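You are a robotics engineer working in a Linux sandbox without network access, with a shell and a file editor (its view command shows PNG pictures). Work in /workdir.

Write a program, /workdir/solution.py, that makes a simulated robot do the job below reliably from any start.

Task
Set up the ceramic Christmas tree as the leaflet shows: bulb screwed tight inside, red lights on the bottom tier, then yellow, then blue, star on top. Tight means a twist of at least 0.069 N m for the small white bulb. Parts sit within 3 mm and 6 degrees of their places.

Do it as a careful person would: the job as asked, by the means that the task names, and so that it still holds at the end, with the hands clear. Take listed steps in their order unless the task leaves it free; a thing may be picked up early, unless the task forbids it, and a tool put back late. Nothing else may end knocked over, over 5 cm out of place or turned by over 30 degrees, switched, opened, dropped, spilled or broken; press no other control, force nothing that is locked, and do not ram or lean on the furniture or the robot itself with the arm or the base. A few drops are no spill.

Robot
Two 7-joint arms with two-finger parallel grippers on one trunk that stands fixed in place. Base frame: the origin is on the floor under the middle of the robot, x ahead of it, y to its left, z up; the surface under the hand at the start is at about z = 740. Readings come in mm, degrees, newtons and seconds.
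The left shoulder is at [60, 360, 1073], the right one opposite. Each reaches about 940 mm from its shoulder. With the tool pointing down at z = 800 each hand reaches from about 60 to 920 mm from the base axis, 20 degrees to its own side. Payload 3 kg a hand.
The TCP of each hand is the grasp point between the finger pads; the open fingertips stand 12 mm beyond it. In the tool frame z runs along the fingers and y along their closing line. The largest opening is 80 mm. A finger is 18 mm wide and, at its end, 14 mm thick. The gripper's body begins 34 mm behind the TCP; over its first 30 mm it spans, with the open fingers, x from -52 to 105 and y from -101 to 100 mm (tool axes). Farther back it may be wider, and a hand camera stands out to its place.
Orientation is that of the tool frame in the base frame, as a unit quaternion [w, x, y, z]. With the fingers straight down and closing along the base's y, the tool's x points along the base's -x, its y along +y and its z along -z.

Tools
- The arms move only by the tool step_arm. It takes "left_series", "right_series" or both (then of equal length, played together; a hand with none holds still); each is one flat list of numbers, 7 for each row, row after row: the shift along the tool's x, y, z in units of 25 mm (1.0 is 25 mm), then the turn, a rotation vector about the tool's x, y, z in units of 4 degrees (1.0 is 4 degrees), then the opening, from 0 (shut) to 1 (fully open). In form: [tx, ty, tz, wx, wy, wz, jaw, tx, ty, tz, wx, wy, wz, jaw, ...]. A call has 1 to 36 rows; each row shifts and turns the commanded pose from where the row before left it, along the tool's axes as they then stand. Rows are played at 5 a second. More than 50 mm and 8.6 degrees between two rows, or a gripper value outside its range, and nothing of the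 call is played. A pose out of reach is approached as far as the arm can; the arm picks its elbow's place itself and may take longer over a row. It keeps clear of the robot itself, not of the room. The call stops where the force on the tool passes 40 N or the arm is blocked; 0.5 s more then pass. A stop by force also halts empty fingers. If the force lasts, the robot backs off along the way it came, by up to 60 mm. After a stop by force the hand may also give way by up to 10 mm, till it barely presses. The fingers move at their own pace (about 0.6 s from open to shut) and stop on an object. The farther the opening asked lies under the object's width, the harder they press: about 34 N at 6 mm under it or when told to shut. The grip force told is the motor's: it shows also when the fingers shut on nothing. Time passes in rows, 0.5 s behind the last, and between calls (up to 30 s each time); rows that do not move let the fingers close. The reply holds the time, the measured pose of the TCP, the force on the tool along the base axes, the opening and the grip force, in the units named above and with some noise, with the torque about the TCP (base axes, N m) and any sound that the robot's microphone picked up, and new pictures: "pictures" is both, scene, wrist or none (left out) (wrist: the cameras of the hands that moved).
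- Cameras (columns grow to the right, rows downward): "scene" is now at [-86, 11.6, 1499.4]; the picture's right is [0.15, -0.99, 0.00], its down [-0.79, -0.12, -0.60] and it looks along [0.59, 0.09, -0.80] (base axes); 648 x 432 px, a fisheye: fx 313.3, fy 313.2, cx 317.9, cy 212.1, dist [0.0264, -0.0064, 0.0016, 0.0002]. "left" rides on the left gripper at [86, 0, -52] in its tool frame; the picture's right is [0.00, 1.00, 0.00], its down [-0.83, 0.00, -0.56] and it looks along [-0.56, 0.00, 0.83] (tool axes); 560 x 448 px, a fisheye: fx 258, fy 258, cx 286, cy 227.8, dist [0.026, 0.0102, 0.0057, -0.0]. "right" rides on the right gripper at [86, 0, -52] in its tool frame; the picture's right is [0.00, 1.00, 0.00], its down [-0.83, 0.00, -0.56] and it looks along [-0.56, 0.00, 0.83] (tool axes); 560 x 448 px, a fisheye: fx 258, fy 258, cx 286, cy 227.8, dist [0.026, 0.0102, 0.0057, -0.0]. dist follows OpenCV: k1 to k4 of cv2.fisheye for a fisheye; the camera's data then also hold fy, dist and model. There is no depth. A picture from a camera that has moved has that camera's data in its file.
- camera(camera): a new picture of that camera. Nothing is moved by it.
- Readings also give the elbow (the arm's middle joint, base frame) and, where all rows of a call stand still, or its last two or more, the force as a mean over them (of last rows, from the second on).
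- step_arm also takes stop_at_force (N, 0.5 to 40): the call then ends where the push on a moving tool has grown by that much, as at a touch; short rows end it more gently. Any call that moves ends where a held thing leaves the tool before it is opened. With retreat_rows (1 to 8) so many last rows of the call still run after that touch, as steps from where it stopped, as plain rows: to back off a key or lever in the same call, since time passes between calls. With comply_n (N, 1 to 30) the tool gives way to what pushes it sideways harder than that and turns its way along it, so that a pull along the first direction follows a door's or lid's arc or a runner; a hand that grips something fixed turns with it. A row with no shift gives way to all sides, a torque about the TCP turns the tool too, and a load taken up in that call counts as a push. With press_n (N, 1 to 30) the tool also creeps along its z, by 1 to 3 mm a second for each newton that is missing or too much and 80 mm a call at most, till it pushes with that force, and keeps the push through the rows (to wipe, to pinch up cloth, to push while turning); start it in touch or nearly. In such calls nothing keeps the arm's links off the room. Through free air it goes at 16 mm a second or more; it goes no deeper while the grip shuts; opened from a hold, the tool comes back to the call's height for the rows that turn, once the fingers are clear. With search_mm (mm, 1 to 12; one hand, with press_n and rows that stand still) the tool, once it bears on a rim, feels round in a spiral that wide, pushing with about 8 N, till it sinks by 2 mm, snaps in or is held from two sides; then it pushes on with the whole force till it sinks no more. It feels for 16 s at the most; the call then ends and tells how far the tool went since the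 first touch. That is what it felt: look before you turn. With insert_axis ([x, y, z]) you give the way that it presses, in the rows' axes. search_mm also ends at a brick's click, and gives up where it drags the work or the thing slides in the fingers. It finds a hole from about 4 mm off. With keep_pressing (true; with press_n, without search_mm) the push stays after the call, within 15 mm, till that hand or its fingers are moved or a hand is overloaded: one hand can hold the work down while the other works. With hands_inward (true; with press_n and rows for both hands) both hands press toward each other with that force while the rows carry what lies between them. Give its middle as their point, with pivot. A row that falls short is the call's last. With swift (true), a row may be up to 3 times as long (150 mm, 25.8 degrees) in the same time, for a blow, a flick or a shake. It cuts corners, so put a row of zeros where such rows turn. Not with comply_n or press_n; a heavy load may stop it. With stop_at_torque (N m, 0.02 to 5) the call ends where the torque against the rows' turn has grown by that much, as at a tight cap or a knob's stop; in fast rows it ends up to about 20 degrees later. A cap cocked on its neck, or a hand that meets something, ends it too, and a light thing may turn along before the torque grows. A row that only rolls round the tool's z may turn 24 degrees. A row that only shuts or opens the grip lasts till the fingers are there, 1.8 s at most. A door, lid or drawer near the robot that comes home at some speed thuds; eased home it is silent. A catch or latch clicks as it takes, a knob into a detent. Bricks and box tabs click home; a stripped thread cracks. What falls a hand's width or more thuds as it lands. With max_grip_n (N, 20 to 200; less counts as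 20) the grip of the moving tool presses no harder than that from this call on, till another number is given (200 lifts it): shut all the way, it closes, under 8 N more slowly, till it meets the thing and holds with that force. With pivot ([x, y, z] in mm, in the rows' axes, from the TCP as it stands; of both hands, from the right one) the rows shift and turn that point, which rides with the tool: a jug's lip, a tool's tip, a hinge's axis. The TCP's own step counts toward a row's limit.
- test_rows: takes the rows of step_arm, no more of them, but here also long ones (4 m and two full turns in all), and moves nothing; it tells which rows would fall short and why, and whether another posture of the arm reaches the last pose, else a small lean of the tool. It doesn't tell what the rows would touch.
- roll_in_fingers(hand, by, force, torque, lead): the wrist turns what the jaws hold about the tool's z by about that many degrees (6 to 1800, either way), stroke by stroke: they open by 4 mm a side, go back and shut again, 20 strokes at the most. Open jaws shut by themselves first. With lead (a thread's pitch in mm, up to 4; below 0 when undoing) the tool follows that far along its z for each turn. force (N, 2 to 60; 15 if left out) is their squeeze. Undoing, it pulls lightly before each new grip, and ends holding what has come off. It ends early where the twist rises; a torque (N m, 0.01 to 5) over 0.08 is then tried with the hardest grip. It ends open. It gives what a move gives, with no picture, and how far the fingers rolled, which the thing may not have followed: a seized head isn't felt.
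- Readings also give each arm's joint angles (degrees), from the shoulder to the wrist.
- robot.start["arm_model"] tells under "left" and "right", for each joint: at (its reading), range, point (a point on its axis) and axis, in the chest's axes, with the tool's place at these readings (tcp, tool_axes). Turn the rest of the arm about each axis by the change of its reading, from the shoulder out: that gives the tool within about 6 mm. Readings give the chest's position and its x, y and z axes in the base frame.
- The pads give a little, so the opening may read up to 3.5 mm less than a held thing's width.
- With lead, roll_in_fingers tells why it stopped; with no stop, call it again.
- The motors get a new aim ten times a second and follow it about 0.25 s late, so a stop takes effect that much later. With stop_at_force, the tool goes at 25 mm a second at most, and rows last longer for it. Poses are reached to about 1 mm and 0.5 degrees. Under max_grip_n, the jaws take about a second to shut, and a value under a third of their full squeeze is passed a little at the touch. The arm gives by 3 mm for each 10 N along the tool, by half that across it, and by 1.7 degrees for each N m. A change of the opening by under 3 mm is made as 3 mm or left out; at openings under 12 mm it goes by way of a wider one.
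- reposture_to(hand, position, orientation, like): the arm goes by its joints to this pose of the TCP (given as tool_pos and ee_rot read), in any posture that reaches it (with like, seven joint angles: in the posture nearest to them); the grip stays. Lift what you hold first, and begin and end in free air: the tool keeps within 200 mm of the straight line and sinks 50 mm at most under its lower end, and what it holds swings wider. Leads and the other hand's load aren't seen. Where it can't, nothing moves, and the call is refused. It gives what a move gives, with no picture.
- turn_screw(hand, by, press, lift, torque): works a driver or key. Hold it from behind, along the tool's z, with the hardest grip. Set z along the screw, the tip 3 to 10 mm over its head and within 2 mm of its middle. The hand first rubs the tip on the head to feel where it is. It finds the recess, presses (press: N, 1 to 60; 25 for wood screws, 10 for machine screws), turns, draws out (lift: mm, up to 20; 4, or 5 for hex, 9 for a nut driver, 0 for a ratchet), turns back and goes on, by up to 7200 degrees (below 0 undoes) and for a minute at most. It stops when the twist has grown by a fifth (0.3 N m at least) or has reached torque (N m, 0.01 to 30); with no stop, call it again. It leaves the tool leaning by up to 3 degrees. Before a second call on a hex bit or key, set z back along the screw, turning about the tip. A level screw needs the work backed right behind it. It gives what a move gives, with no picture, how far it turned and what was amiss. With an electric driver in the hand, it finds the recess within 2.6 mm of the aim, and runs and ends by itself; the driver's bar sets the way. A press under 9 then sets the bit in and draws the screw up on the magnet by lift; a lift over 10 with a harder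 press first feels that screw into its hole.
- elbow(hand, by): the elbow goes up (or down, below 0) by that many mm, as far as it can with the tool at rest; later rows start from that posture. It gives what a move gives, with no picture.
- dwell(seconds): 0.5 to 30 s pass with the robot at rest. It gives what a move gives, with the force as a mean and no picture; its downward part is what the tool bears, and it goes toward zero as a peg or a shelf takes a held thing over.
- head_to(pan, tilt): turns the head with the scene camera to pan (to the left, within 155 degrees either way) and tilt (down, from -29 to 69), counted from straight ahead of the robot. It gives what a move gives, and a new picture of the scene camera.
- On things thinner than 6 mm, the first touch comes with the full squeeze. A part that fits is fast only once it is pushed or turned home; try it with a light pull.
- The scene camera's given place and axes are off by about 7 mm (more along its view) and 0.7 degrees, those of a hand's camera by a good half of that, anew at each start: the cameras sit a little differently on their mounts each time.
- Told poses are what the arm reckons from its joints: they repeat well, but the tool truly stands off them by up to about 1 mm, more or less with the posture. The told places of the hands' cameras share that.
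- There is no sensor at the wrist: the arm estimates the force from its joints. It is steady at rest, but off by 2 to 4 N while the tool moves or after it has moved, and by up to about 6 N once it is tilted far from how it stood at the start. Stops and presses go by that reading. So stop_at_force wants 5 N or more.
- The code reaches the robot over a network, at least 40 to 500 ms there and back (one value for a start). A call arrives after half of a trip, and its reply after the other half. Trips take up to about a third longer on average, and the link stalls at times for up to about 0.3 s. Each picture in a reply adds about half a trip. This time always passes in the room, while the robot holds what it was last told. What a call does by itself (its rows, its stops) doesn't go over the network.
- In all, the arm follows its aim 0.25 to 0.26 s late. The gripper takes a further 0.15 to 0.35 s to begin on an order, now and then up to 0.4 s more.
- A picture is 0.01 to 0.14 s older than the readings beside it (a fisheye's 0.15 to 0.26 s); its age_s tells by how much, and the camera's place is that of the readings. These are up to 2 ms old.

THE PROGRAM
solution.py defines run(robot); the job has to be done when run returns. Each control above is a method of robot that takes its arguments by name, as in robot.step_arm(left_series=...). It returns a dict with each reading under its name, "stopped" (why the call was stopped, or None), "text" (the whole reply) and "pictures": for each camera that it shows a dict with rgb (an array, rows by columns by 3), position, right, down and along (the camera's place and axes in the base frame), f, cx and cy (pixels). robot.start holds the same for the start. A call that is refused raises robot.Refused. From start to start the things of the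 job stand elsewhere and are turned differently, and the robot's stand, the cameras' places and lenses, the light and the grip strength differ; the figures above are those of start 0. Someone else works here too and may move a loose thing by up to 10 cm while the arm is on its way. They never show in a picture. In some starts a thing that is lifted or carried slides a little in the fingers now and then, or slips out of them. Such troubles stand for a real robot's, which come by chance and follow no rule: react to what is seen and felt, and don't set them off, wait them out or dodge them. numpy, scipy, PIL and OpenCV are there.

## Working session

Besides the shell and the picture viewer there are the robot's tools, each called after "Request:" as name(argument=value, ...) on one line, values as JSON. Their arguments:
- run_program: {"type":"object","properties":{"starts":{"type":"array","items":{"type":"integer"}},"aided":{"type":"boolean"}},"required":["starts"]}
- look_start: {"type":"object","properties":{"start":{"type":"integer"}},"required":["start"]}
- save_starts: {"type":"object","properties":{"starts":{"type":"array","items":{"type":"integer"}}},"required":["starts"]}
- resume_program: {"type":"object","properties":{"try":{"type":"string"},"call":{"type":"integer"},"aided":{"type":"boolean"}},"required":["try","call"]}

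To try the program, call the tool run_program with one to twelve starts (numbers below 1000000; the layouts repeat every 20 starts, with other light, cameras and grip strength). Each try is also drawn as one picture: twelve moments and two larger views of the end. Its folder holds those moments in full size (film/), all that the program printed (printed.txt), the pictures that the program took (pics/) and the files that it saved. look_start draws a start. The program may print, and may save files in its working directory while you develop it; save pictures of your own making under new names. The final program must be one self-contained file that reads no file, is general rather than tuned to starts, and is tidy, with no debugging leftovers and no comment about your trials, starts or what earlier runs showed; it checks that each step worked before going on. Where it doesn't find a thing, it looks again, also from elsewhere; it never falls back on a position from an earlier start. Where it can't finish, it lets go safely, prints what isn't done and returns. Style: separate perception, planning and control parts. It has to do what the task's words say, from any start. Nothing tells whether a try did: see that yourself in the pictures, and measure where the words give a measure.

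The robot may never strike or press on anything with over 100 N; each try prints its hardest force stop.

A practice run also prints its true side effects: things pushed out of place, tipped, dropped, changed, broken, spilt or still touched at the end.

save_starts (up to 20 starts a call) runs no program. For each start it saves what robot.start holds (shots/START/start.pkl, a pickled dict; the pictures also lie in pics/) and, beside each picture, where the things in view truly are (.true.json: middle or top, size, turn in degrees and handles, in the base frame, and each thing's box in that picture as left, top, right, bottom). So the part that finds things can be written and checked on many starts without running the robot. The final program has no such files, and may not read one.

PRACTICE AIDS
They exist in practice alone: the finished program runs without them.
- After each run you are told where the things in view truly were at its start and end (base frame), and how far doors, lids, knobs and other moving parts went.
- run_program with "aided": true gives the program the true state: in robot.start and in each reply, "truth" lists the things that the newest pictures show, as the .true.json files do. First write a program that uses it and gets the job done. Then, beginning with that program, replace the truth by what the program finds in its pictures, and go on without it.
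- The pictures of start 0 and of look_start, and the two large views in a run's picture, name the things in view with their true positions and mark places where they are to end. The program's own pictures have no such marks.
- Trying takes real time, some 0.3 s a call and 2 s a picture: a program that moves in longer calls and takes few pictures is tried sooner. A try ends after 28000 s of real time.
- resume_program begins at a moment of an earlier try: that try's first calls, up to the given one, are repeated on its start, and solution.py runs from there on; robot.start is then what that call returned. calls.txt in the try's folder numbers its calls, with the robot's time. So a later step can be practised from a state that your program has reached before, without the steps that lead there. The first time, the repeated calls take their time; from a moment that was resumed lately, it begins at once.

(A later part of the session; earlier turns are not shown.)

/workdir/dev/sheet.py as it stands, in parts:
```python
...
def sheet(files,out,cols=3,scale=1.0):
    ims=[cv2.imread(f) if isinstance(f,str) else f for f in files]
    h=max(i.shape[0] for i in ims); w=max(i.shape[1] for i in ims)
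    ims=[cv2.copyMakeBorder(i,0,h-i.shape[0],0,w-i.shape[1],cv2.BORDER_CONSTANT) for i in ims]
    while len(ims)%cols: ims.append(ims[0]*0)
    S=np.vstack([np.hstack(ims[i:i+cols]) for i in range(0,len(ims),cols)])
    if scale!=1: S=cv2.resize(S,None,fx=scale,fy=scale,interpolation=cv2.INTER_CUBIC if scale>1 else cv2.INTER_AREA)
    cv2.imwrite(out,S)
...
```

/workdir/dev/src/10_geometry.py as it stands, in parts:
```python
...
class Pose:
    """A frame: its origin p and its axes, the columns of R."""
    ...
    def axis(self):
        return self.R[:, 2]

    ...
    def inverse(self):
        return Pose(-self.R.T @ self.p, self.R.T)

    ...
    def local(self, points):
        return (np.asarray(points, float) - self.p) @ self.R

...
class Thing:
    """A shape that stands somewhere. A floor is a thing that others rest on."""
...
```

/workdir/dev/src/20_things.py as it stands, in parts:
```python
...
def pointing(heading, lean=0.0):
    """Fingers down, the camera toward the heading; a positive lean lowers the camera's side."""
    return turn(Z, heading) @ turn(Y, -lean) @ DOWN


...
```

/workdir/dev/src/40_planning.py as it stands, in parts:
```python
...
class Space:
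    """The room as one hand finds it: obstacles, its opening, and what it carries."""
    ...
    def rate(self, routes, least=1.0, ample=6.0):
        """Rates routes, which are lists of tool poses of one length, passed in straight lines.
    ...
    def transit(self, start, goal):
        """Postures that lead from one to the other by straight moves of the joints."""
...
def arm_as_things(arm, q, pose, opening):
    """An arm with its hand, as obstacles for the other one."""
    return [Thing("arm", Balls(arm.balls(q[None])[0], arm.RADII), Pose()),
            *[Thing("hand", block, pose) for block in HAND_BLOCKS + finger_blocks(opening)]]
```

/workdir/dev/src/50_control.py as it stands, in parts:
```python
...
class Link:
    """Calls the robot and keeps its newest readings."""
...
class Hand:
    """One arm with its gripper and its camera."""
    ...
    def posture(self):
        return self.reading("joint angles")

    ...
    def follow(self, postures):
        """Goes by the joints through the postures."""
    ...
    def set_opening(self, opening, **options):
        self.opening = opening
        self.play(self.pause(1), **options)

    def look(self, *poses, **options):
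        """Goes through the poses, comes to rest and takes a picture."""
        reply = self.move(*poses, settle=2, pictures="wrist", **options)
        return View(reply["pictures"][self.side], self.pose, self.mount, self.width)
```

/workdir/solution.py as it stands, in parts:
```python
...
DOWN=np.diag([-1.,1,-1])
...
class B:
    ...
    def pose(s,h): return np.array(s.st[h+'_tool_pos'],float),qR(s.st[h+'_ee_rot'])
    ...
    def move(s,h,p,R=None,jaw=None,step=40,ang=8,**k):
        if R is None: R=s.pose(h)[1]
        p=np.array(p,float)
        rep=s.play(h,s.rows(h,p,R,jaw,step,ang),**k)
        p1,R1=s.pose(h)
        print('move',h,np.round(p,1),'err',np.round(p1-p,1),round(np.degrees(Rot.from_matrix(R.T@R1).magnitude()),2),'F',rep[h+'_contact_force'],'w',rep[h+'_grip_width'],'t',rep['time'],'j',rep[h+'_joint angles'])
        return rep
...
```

```bash
cd /workdir/dev
cat > src/30_perception.py <<'E'
# ======================================================================================
# Perception
# ======================================================================================

class View:
    """A picture of a hand's fisheye camera, with the pose it was taken from."""

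    def __init__(self, picture, tool, mount, opening):
        self.picture, self.tool, self.mount, self.opening = picture, tool, mount, opening
        self.rgb = np.asarray(picture["rgb"])
        self.camera = tool @ mount
        self.focus = np.array([picture["f"], picture["fy"]])
        self.centre = np.array([picture["cx"], picture["cy"]])
        self.lens = [*np.asarray(picture["dist"])[::-1], 1]
        self.maps = {}

    def pixel(self, local):
        """Where points given in the camera's frame show."""
        off_axis = np.hypot(local[..., 0], local[..., 1]) + 1e-9
        angle = np.arctan2(off_axis, local[..., 2])
        scale = angle * np.polyval(self.lens, angle ** 2) / off_axis
        return local[..., :2] * scale[..., None] * self.focus + self.centre

    def project(self, points):
        return self.pixel(self.camera.local(points))

    def rays(self, pixels):
        flat = (np.asarray(pixels, float) - self.centre) / self.focus
        angle = bent = np.linalg.norm(flat, axis=-1, keepdims=True) + 1e-9
        for _ in range(6):
            angle = bent / np.polyval(self.lens, angle ** 2)
        return np.concatenate([flat / bent * np.sin(angle), np.cos(angle)], -1) @ self.camera.R.T

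    def on_level(self, pixels, height):
        rays = self.rays(pixels)
        return self.camera.p + rays * (height - self.camera.p[2]) / np.minimum(rays[..., 2:], -1e-3)


E
cat > recorder.py <<'E'


# ---- development only: records every call
import pickle, sys, time, traceback
_run = run
def _pack(reply):
    r = dict(reply)
    r["pictures"] = {k: dict(p, rgb=cv2.imencode(".png", np.ascontiguousarray(p["rgb"]))[1]) for k, p in (reply.get("pictures") or {}).items()}
    return r
class _Recorder:
    def __init__(s, robot):
        s._r, s.start, s.Refused = robot, robot.start, robot.Refused
        s._f = open("record.pkl", "wb"); pickle.dump(_pack(robot.start), s._f); s._n = 0
    def __getattr__(s, tool):
        def call(**k):
            stack = []; f = sys._getframe(1)
            while f and len(stack) < 12: stack.append(f.f_code.co_name); f = f.f_back
            try: reply = getattr(s._r, tool)(**k)
            except s._r.Refused as e:
                pickle.dump((tool, k, str(e), stack), s._f); s._f.flush(); raise
            pickle.dump((tool, k, _pack(reply), stack), s._f); s._f.flush()
            return reply
        return call
def run(robot):
    t = time.time(); c = time.process_time()
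    try: _run(_Recorder(robot))
    except Exception: print(traceback.format_exc()[-1500:])
    print("real %.0f s, cpu %.0f s" % (time.time() - t, time.process_time() - c))
E
cat > build.sh <<'E'
#!/bin/bash
# build.sh [final | extra files...]
cd /workdir/dev
cat src/*.py > core.py
if [ "$1" = final ]; then cp core.py ../solution.py; else cat core.py "$@" recorder.py > ../solution.py; fi
python3 -c "import ast;ast.parse(open('/workdir/solution.py').read())" && wc -l ../solution.py
E
chmod +x build.sh
cat > collect1.py <<'E'
def run(robot):
    link=Link(robot); hands={s:Hand(link,s) for s in('left','right')}; sg={'left':1,'right':-1}
    T=robot.start['truth']
    slab=[Thing('slab',TABLE,Pose((0,0,1020)))]
    def go(h,pose,things=slab):
        o=hands['left' if h.side=='right' else 'right']
        sp=Space(h.arm,things+arm_as_things(o.arm,o.posture,o.pose,o.opening),h.opening)
        s,q=sp.rate([[pose]])
        if not np.isfinite(s[0]): print('unreachable',h.side,pose.p.round()); return False
        h.follow(sp.transit(h.posture,q[0]))
        e=np.abs(h.posture-q[0]).max()
        if e>5: print('posture off',h.side,q[0].round(),h.posture.round())
        return True
    def campose(p,az,el,): return Pose(p,pointing(az,55.7-el)@CAMERA_MOUNT.R)@CAMERA_MOUNT.inverse()
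    def calib(h):
        go(h,campose((340,sg[h.side]*200,1100),0,115))
        for w in (20,50,80):
            h.set_opening(w); h.look()
    def survey(h):
        for x,y in((470,390),(650,390),(670,130),(490,110)):
            if go(h,campose((x,sg[h.side]*y,1110),0,90)): h.look()
    def tree(h):
        t=[t for t in T if t['name']=='ceramic tree'][0]; c=np.array(t['centre'])
        for az,el,d in((0,90,(0,0,1080)),(-60,70,(-30,40,1080)),(-120,90,(60,-60,1110)),(60,60,(-60,-90,1080)),(-20,50,(-150,-70,1090)),(-20,100,(-100,0,1150)),(-170,75,(30,-40,1100)),(0,90,(60,-150,1100))):
            if go(h,campose((c[0]+d[0],c[1]+d[1],d[2]),az*sg[h.side],el)): h.look()
    rest=lambda h:go(h,Pose((330,sg[h.side]*520,1150),DOWN))
    for h in hands.values(): h.move(Pose((*h.pose.p[:2],1120),h.pose.R))
    for h in hands.values(): rest(h)
    for h in hands.values():
        calib(h); survey(h); tree(h); rest(h)
E
./build.sh collect1.py
cat > rec.py <<'E'
import pickle,cv2,numpy as np,sys
sys.path.insert(0,'/workdir/dev')
np.set_printoptions(suppress=True,linewidth=200)
def unpack(r):
    if isinstance(r,str): return r
    r=dict(r); r['pictures']={k:dict(p,rgb=cv2.imdecode(p['rgb'],1)) for k,p in r['pictures'].items()}; return r
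def load(run):
    f=open(f'/workdir/runs/{run}/record.pkl','rb'); start=pickle.load(f); L=[]
    while True:
        try: L.append(pickle.load(f))
        except Exception: break
    return start,L
def toolpose(C,r,h):
    w,x,y,z=r[h+'_ee_rot']; return C.Pose(r[h+'_tool_pos'],C.Rotation.from_quat([x,y,z,w]).as_matrix())
def views(C,L,where,hand=None,mounts=None):
    out=[]
    for i,(tool,k,r,stack) in enumerate(L):
        if isinstance(r,str) or where not in stack or not r['pictures']: continue
        r=unpack(r)
        for h,p in r['pictures'].items():
            if h=='scene' or (hand and h!=hand): continue
            v=C.View(p,toolpose(C,r,h),mounts[h] if mounts else C.CAMERA_MOUNT,r[h+'_grip_width']); v.side=h; v.call=i+1; v.reply=r; out.append(v)
    return out
E
python3 - <<'E'
import sys,time,pickle; sys.path.insert(0,'/workdir/dev')
t=time.time()
from core import *
print('import',time.time()-t)
np.set_printoptions(suppress=True,linewidth=200)
print(CAMERA_MOUNT.R.round(3))
st=pickle.load(open('/workdir/shots/0/start.pkl','rb'))
def campose(p,az,el,): return Pose(p,pointing(az,55.7-el)@CAMERA_MOUNT.R)@CAMERA_MOUNT.inverse()
for side,sg in(('left',1),('right',-1)):
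    a=Arm(st,side); sp=Space(a,[Thing('slab',TABLE,Pose((0,0,1020)))],80); print(len(sp.cloud))
    P=[campose((340,sg*200,1100),0,115)]+[campose((x,sg*y,1110),0,90) for x,y in((470,390),(650,390),(670,130),(490,110))]+[Pose((330,sg*520,1150),DOWN)]+[Pose((600,0,1100),pointing(az,30)) for az in range(-180,180,45)]
    t=time.time(); s,q=sp.rate([[p] for p in P]); print(time.time()-t)
    for p,a_,b in zip(P,s,q): print(p.p.round(),round(a_,1),b.round(),(p@CAMERA_MOUNT).axis.round(2))
E
```

```text
670 ../solution.py
import 0.7859294414520264
[[ 0.    -0.826 -0.564]
 [ 1.     0.     0.   ]
 [ 0.    -0.564  0.826]]
1644
0.020366668701171875
[ 339.  200. 1000.] -inf [0. 0. 0. 0. 0. 0. 0.] [-0.42  0.   -0.91]
[ 512.  390. 1019.] -inf [0. 0. 0. 0. 0. 0. 0.] [ 0.  0. -1.]
[ 692.  390. 1019.] -inf [0. 0. 0. 0. 0. 0. 0.] [ 0.  0. -1.]
[ 712.  130. 1019.] -inf [0. 0. 0. 0. 0. 0. 0.] [ 0.  0. -1.]
[ 532.  110. 1019.] -inf [0. 0. 0. 0. 0. 0. 0.] [ 0.  0. -1.]
[ 330.  520. 1150.] -0.3 [-17. -46. -10. 147.  -7.  79. -23.] [ 0.56  0.   -0.83]
[ 600.    0. 1100.] -0.3 [  19.   42.   17.   53.    6.  112. -144.] [-0.9  -0.   -0.43]
[ 600.    0. 1100.] -0.1 [  13.   24.   16.   84.   22.   83. -112.] [-0.64 -0.64 -0.43]
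[ 600.    0. 1100.] -0.1 [ 15.  10.  14. 107.  31.  52. -78.] [ 0.   -0.9  -0.43]
[ 600.    0. 1100.] -0.1 [ 21.   4.  13. 119.  11.  27. -20.] [ 0.64 -0.64 -0.43]
[ 600.    0. 1100.] -0.2 [ 25.   6.  11. 115. -30.  39.  57.] [ 0.9   0.   -0.43]
[ 600.    0. 1100.] -0.5 [ 40.  16.   2.  97. -33.  69.  99.] [ 0.64  0.64 -0.43]
[ 600.    0. 1100.] -inf [ 49.  32. -11.  69. -17.  98. 129.] [ 0.    0.9  -0.43]
[ 600.    0. 1100.] -2.3 [  30.   53.   15.   31.  -16.  126. -188.] [-0.64  0.64 -0.43]
1644
0.020110130310058594
[ 339. -200. 1000.] -inf [0. 0. 0. 0. 0. 0. 0.] [-0.42  0.   -0.91]
[ 512. -390. 1019.] -inf [0. 0. 0. 0. 0. 0. 0.] [ 0.  0. -1.]
[ 692. -390. 1019.] -inf [0. 0. 0. 0. 0. 0. 0.] [ 0.  0. -1.]
[ 712. -130. 1019.] -inf [0. 0. 0. 0. 0. 0. 0.] [ 0.  0. -1.]
[ 532. -110. 1019.] -inf [0. 0. 0. 0. 0. 0. 0.] [ 0.  0. -1.]
[ 330. -520. 1150.] -0.3 [-17. -46. -10. 147.  -7.  79. -23.] [ 0.56  0.   -0.83]
[ 600.    0. 1100.] -0.3 [  19.   42.   17.   52.    6.  112. -144.] [-0.9  -0.   -0.43]
[ 600.    0. 1100.] -2.3 [  31.   53.   15.   31.  -16.  126. -188.] [-0.64 -0.64 -0.43]
[ 600.    0. 1100.] -inf [ 49.  32. -11.  69. -17.  98. 129.] [ 0.   -0.9  -0.43]
[ 600.    0. 1100.] -0.5 [ 40.  16.   2.  97. -33.  69.  99.] [ 0.64 -0.64 -0.43]
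[ 600.    0. 1100.] -0.2 [ 25.   6.  11. 114. -30.  38.  57.] [ 0.9   0.   -0.43]
[ 600.    0. 1100.] -0.1 [ 21.   4.  13. 119.  11.  27. -20.] [ 0.64  0.64 -0.43]
[ 600.    0. 1100.] -0.1 [ 15.  10.  14. 107.  31.  52. -78.] [ 0.    0.9  -0.43]
[ 600.    0. 1100.] -0.1 [  13.   24.   16.   84.   22.   83. -112.] [-0.64  0.64 -0.43]
```

```bash
cd /workdir/dev
sed -i 's/Fingers down, the camera toward the heading; a positive lean lowers the camera.s side./Fingers down, the camera facing the heading; a positive lean lowers the camera./' src/20_things.py
python3 - <<'E'
s=open('collect1.py').read()
s=s.replace("Pose((0,0,1020))","Pose((0,0,975))")
s=s.replace("for x,y in((470,390),(650,390),(670,130),(490,110)):","for x,y,el in((440,400,80),(620,390,90),(640,130,90),(450,110,80)):").replace("campose((x,sg[h.side]*y,1110),0,90)","campose((x,sg[h.side]*y,1135),0,el)")
s=s.replace("(0,90,(0,0,1080)),(-60,70,(-30,40,1080)),(-120,90,(60,-60,1110)),(60,60,(-60,-90,1080)),(-20,50,(-150,-70,1090)),(-20,100,(-100,0,1150)),(-170,75,(30,-40,1100)),(0,90,(60,-150,1100))",
 "(0,90,(0,0,1100)),(-60,70,(-30,40,1085)),(-120,80,(40,60,1110)),(60,60,(-60,-90,1080)),(-20,50,(-150,-70,1090)),(-20,100,(-100,0,1150)),(-150,65,(30,-40,1100)),(0,70,(0,-150,1100))")
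s=s.replace("campose((340,sg[h.side]*200,1100),0,115)","campose((340,sg[h.side]*200,1130),0,115)")
open('collect1.py','w').write(s)
E
./build.sh collect1.py
```

```text
670 ../solution.py
```

Request:
run_program(starts=[20,21], aided=true)

```text
start 20: the program ran to its end; ended at 115 s after 63 calls; force stops 0; side effects: none; picture: runs/014_start20/film.png
truly, at the start (base frame, mm): tree base middle [552.0, -7.0, 770.0], turned -117.0 degrees; ceramic tree middle [494.0, 219.0, 842.0], turned 27.0 degrees; red peg light middle [476.0, -182.0, 766.0], turned 146.0 degrees; red peg light middle [717.0, -135.0, 766.0], turned -9.0 degrees; red peg light middle [642.0, -395.0, 757.0], turned 80.0 degrees; red peg light middle [665.0, -102.0, 766.0], turned -177.0 degrees; red peg light middle [434.0, -302.0, 757.0], turned 46.0 degrees; yellow peg light middle [494.0, -133.0, 766.0], turned 51.0 degrees; yellow peg light middle [498.0, -396.0, 757.0], turned -76.0 degrees; yellow peg light middle [717.0, 1.0, 766.0], turned -162.0 degrees; yellow peg light middle [552.0, -320.0, 766.0], turned -100.0 degrees; blue peg light middle [456.0, -140.0, 757.0], turned 53.0 degrees; blue peg light middle [701.0, -48.0, 766.0], turned 36.0 degrees; blue peg light middle [487.0, -227.0, 766.0], turned -99.0 degrees; orange star middle [640.0, -330.0, 780.0], turned -90.0 degrees; small white bulb middle [675.0, 197.0, 759.0], turned 1.0 degrees
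truly, at the end (base frame, mm): tree base middle [552.0, -7.0, 770.0], turned -117.0 degrees; ceramic tree middle [494.0, 219.0, 842.0], turned 27.0 degrees; red peg light middle [476.0, -182.0, 766.0], turned 146.0 degrees; red peg light middle [717.0, -135.0, 766.0], turned -9.0 degrees; red peg light middle [642.0, -395.0, 757.0], turned 80.0 degrees; red peg light middle [665.0, -102.0, 766.0], turned -177.0 degrees; red peg light middle [434.0, -302.0, 757.0], turned 46.0 degrees; yellow peg light middle [494.0, -133.0, 766.0], turned 51.0 degrees; yellow peg light middle [498.0, -396.0, 757.0], turned -76.0 degrees; yellow peg light middle [717.0, 1.0, 766.0], turned -162.0 degrees; yellow peg light middle [552.0, -320.0, 766.0], turned -100.0 degrees; blue peg light middle [456.0, -140.0, 757.0], turned 53.0 degrees; blue peg light middle [701.0, -48.0, 766.0], turned 36.0 degrees; blue peg light middle [487.0, -227.0, 766.0], turned -99.0 degrees; orange star middle [640.0, -330.0, 780.0], turned -90.0 degrees; small white bulb middle [675.0, 197.0, 759.0], turned 1.0 degrees
unreachable left [ 682.  130. 1044.]
unreachable right [ 682. -130. 1044.]
unreachable right [ 536.  219. 1009.]
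unreachable right [ 499.  320. 1013.]
unreachable right [ 506.  328. 1027.]
unreachable right [ 418.  228. 1053.]
real 173 s, cpu 1 s

start 21: the program ran to its end; ended at 105 s after 57 calls; force stops 0; side effects: none; picture: runs/014_start21/film.png
truly, at the start (base frame, mm): tree base middle [591.0, 110.0, 770.0], turned 80.0 degrees; ceramic tree middle [519.0, 379.0, 842.0], turned -101.0 degrees; red peg light middle [730.0, 104.0, 757.0], turned 73.0 degrees; red peg light middle [613.0, -93.0, 766.0], turned 94.0 degrees; red peg light middle [656.0, -239.0, 766.0], turned -95.0 degrees; red peg light middle [462.0, 4.0, 755.0], turned -100.0 degrees; red peg light middle [430.0, -135.0, 757.0], turned -23.0 degrees; yellow peg light middle [690.0, 65.0, 766.0], turned -23.0 degrees; yellow peg light middle [613.0, -121.0, 766.0], turned -39.0 degrees; yellow peg light middle [668.0, -89.0, 766.0], turned -38.0 degrees; yellow peg light middle [505.0, -248.0, 757.0], turned -120.0 degrees; blue peg light middle [692.0, -10.0, 766.0], turned -8.0 degrees; blue peg light middle [709.0, 186.0, 766.0], turned 170.0 degrees; blue peg light middle [455.0, 166.0, 757.0], turned 128.0 degrees; orange star middle [640.0, -180.0, 780.0], turned -90.0 degrees; small white bulb middle [591.0, 516.0, 759.0], turned 87.0 degrees
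truly, at the end (base frame, mm): tree base middle [591.0, 110.0, 770.0], turned 80.0 degrees; ceramic tree middle [519.0, 379.0, 842.0], turned -101.0 degrees; red peg light middle [730.0, 104.0, 757.0], turned 73.0 degrees; red peg light middle [613.0, -93.0, 766.0], turned 94.0 degrees; red peg light middle [656.0, -239.0, 766.0], turned -95.0 degrees; red peg light middle [462.0, 4.0, 755.0], turned -100.0 degrees; red peg light middle [430.0, -135.0, 757.0], turned -23.0 degrees; yellow peg light middle [690.0, 65.0, 766.0], turned -23.0 degrees; yellow peg light middle [613.0, -121.0, 766.0], turned -39.0 degrees; yellow peg light middle [668.0, -89.0, 766.0], turned -38.0 degrees; yellow peg light middle [505.0, -248.0, 757.0], turned -120.0 degrees; blue peg light middle [692.0, -10.0, 766.0], turned -8.0 degrees; blue peg light middle [709.0, 186.0, 766.0], turned 170.0 degrees; blue peg light middle [455.0, 166.0, 757.0], turned 128.0 degrees; orange star middle [640.0, -180.0, 780.0], turned -90.0 degrees; small white bulb middle [591.0, 516.0, 759.0], turned 87.0 degrees
unreachable left [ 682.  130. 1044.]
unreachable right [ 682. -130. 1044.]
unreachable right [ 561.  379. 1009.]
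unreachable right [ 524.  480. 1013.]
unreachable right [ 531.  488. 1027.]
unreachable right [ 454.  340. 1047.]
unreachable right [ 443.  388. 1053.]
unreachable right [ 483.  377. 1035.]
unreachable right [ 589.  229. 1028.]
real 155 s, cpu 1 s
```

```bash
cd /workdir; ls -la --time-style=full-iso runs/014_start2*/record.pkl solution.py; cat runs/014_start20/calls.txt | tr '\n' ';' | cut -c1-1200; python3 - <<'E'
import sys; sys.path.insert(0,'/workdir/dev')
from rec import *; import core as C; from sheet import sheet
st,L=load('014_start20')
for tool,k,r,stack in L[:24]:
    if tool=='reposture_to':
        h=k['hand']; print(h,np.round(np.array(r[h+'_joint angles'])-k['like'],1),np.round(np.array(r[h+'_tool_pos'])-k['position'],1),r['time'])
print(L[2][2]['text'])
V=views(C,L,'calib')[::3]+views(C,L,'survey')
sheet([v.rgb[::-1,::-1,::-1] for v in V],'dev/a.png',4,0.85)
E
```

```text
-rw-r--r-- 1 agent agent 8993788 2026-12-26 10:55:44.697913375 +0000 runs/014_start20/record.pkl
-rw-r--r-- 1 agent agent 8482014 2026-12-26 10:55:27.033912531 +0000 runs/014_start21/record.pkl
-rw-r--r-- 1 agent agent   29713 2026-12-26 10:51:56.951517241 +0000 solution.py
1 1.7 s step_arm;2 3.4 s step_arm;3 5.7 s reposture_to;4 8.2 s reposture_to;5 10.4 s reposture_to;6 11.9 s step_arm;7 13.0 s step_arm;8 14.4 s step_arm;9 15.4 s step_arm;10 17.0 s step_arm;11 18.1 s step_arm;12 19.7 s reposture_to;13 20.8 s step_arm;14 22.5 s reposture_to;15 24.2 s reposture_to;16 25.3 s step_arm;17 27.6 s reposture_to;18 28.7 s step_arm;19 30.7 s reposture_to;20 32.6 s step_arm;21 33.8 s reposture_to;22 35.7 s reposture_to;23 36.8 s step_arm;24 38.9 s reposture_to;25 40.1 s step_arm;26 44.7 s reposture_to;27 45.8 s step_arm;28 48.3 s reposture_to;29 49.4 s step_arm;30 51.0 s reposture_to;31 52.5 s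 reposture_to;32 53.6 s step_arm;33 56.0 s reposture_to;34 58.2 s reposture_to;35 59.3 s step_arm;36 63.7 s reposture_to;37 64.8 s step_arm;38 66.8 s reposture_to;39 69.3 s reposture_to;40 71.5 s reposture_to;41 74.0 s step_arm;42 75.1 s step_arm;43 76.5 s step_arm;44 77.5 s step_arm;45 79.0 s step_arm;46 80.0 s step_arm;47 82.3 s reposture_to;48 84.2 s step_arm;49 86.0 s reposture_to;50 87.6 s reposture_to;51 88.7 s step_arm;52 91.0 s reposture_to;53 92.1 s step_arm;54 95.0 s reposture_to;55 96.1 s step_arm;56 98.5 s reposture_to;57 99.5 s step_arm;58 103.5 s reposture_t
left [ 0.4  0.1 -0.2 -0.  -0.   0.   0.2] [-0.2  0.1 -0.5] 5.7
right [ 0.3  0.2 -0.2 -0.2 -0.1  0.2  0.3] [1.1 1.  0.5] 8.2
left [-2.5 -0.   2.6  0.1 -0.  -0.2 -0.1] [ 0.  -0.7 -0.4] 10.4
left [-0.4  0.2  0.2 -0.2  0.2  0.2 -0.4] [-0.2  1.4 -1.1] 19.7
left [-0.2 -0.   0.3  0.1  0.1 -0.1  0.1] [ 0.1 -0.4 -0.2] 22.5
left [-0.5 -0.4  0.7  0.4 -0.5 -0.4  0.2] [-0.3  0.5  0.2] 24.2
left [-0.5  0.2  0.7 -0.3 -0.2  0.3  0.1] [-0.4 -0.4  0.4] 27.6
left [-0.4  0.1  0.5 -0.2  0.   0.2  0.2] [-0.  -1.2  0.5] 30.7
left [ 0.  -0.2  0.1  0.2  0.  -0.2  0.1] [-0.2 -0.2  0.5] 33.8
left [-1.3 -0.1  1.5  0.1 -0.1 -0.1 -0.1] [-0.  -0.3  0.1] 35.7
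left [ 1.6  0.  -1.6  0.  -0.3  0.  -0.2] [-0.1  0.5 -0. ] 38.9
time: 5.7
left_tool_pos: [329.8, 520.1, 1149.5]
left_ee_rot: [0.0, -0.001, 1.0, -0.002]
left_contact_force: [0.4, 0.1, -0.3]
left_ft_torque: [0.05, 0.02, 0.1]
left_grip_width: 80.0
left_finger_force: 0.0
left_joint angles: [-17.0, -46.1, -10.4, 146.9, -7.5, 79.0, -22.8]
left_elbow: [-109.0, 324.1, 1350.1]
right_tool_pos: [450.5, -273.2, 1120.0]
right_ee_rot: [-0.001, 0.001, 1.0, 0.0]
right_contact_force: [-2.3, 1.2, 0.4]
right_ft_torque: [-0.08, -0.17, 0.02]
right_grip_width: 80.0
right_finger_force: 0.0
right_joint angles: [7.3, -28.1, 4.6, 139.4, 2.4, 68.7, 10.6]
right_elbow: [-16.0, -362.9, 1391.1]
chest position: [0.1, 0.1, 1073.1]
chest axes: [[1.0, 0.0002, -0.0001], [-0.0002, 1.0, -0.0001], [0.0001, 0.0001, 1.0]]
head pan, tilt: [-4.9, 53.0]
```

View /workdir/dev/a.png

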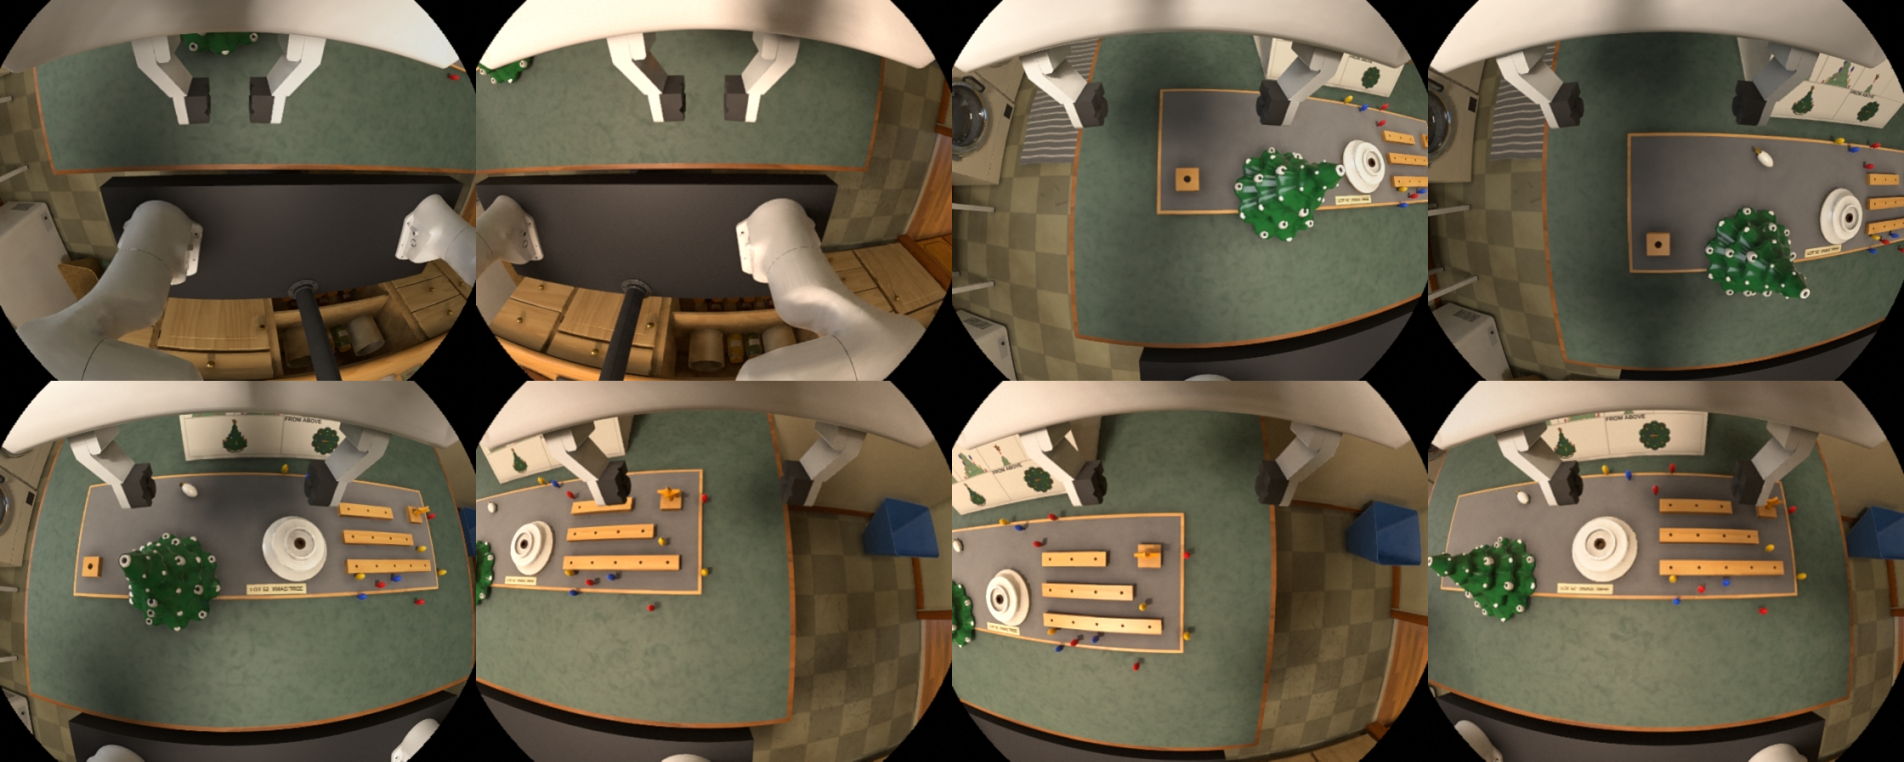

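```bash
cd /workdir/dev; sed -i 's/(640,130,90),(450,110,80)/(590,130,80),(430,110,75)/; s/print(.unreachable.,h.side,pose.p.round()); //' collect1.py; ./build.sh collect1.py
```

```text
670 ../solution.py
```

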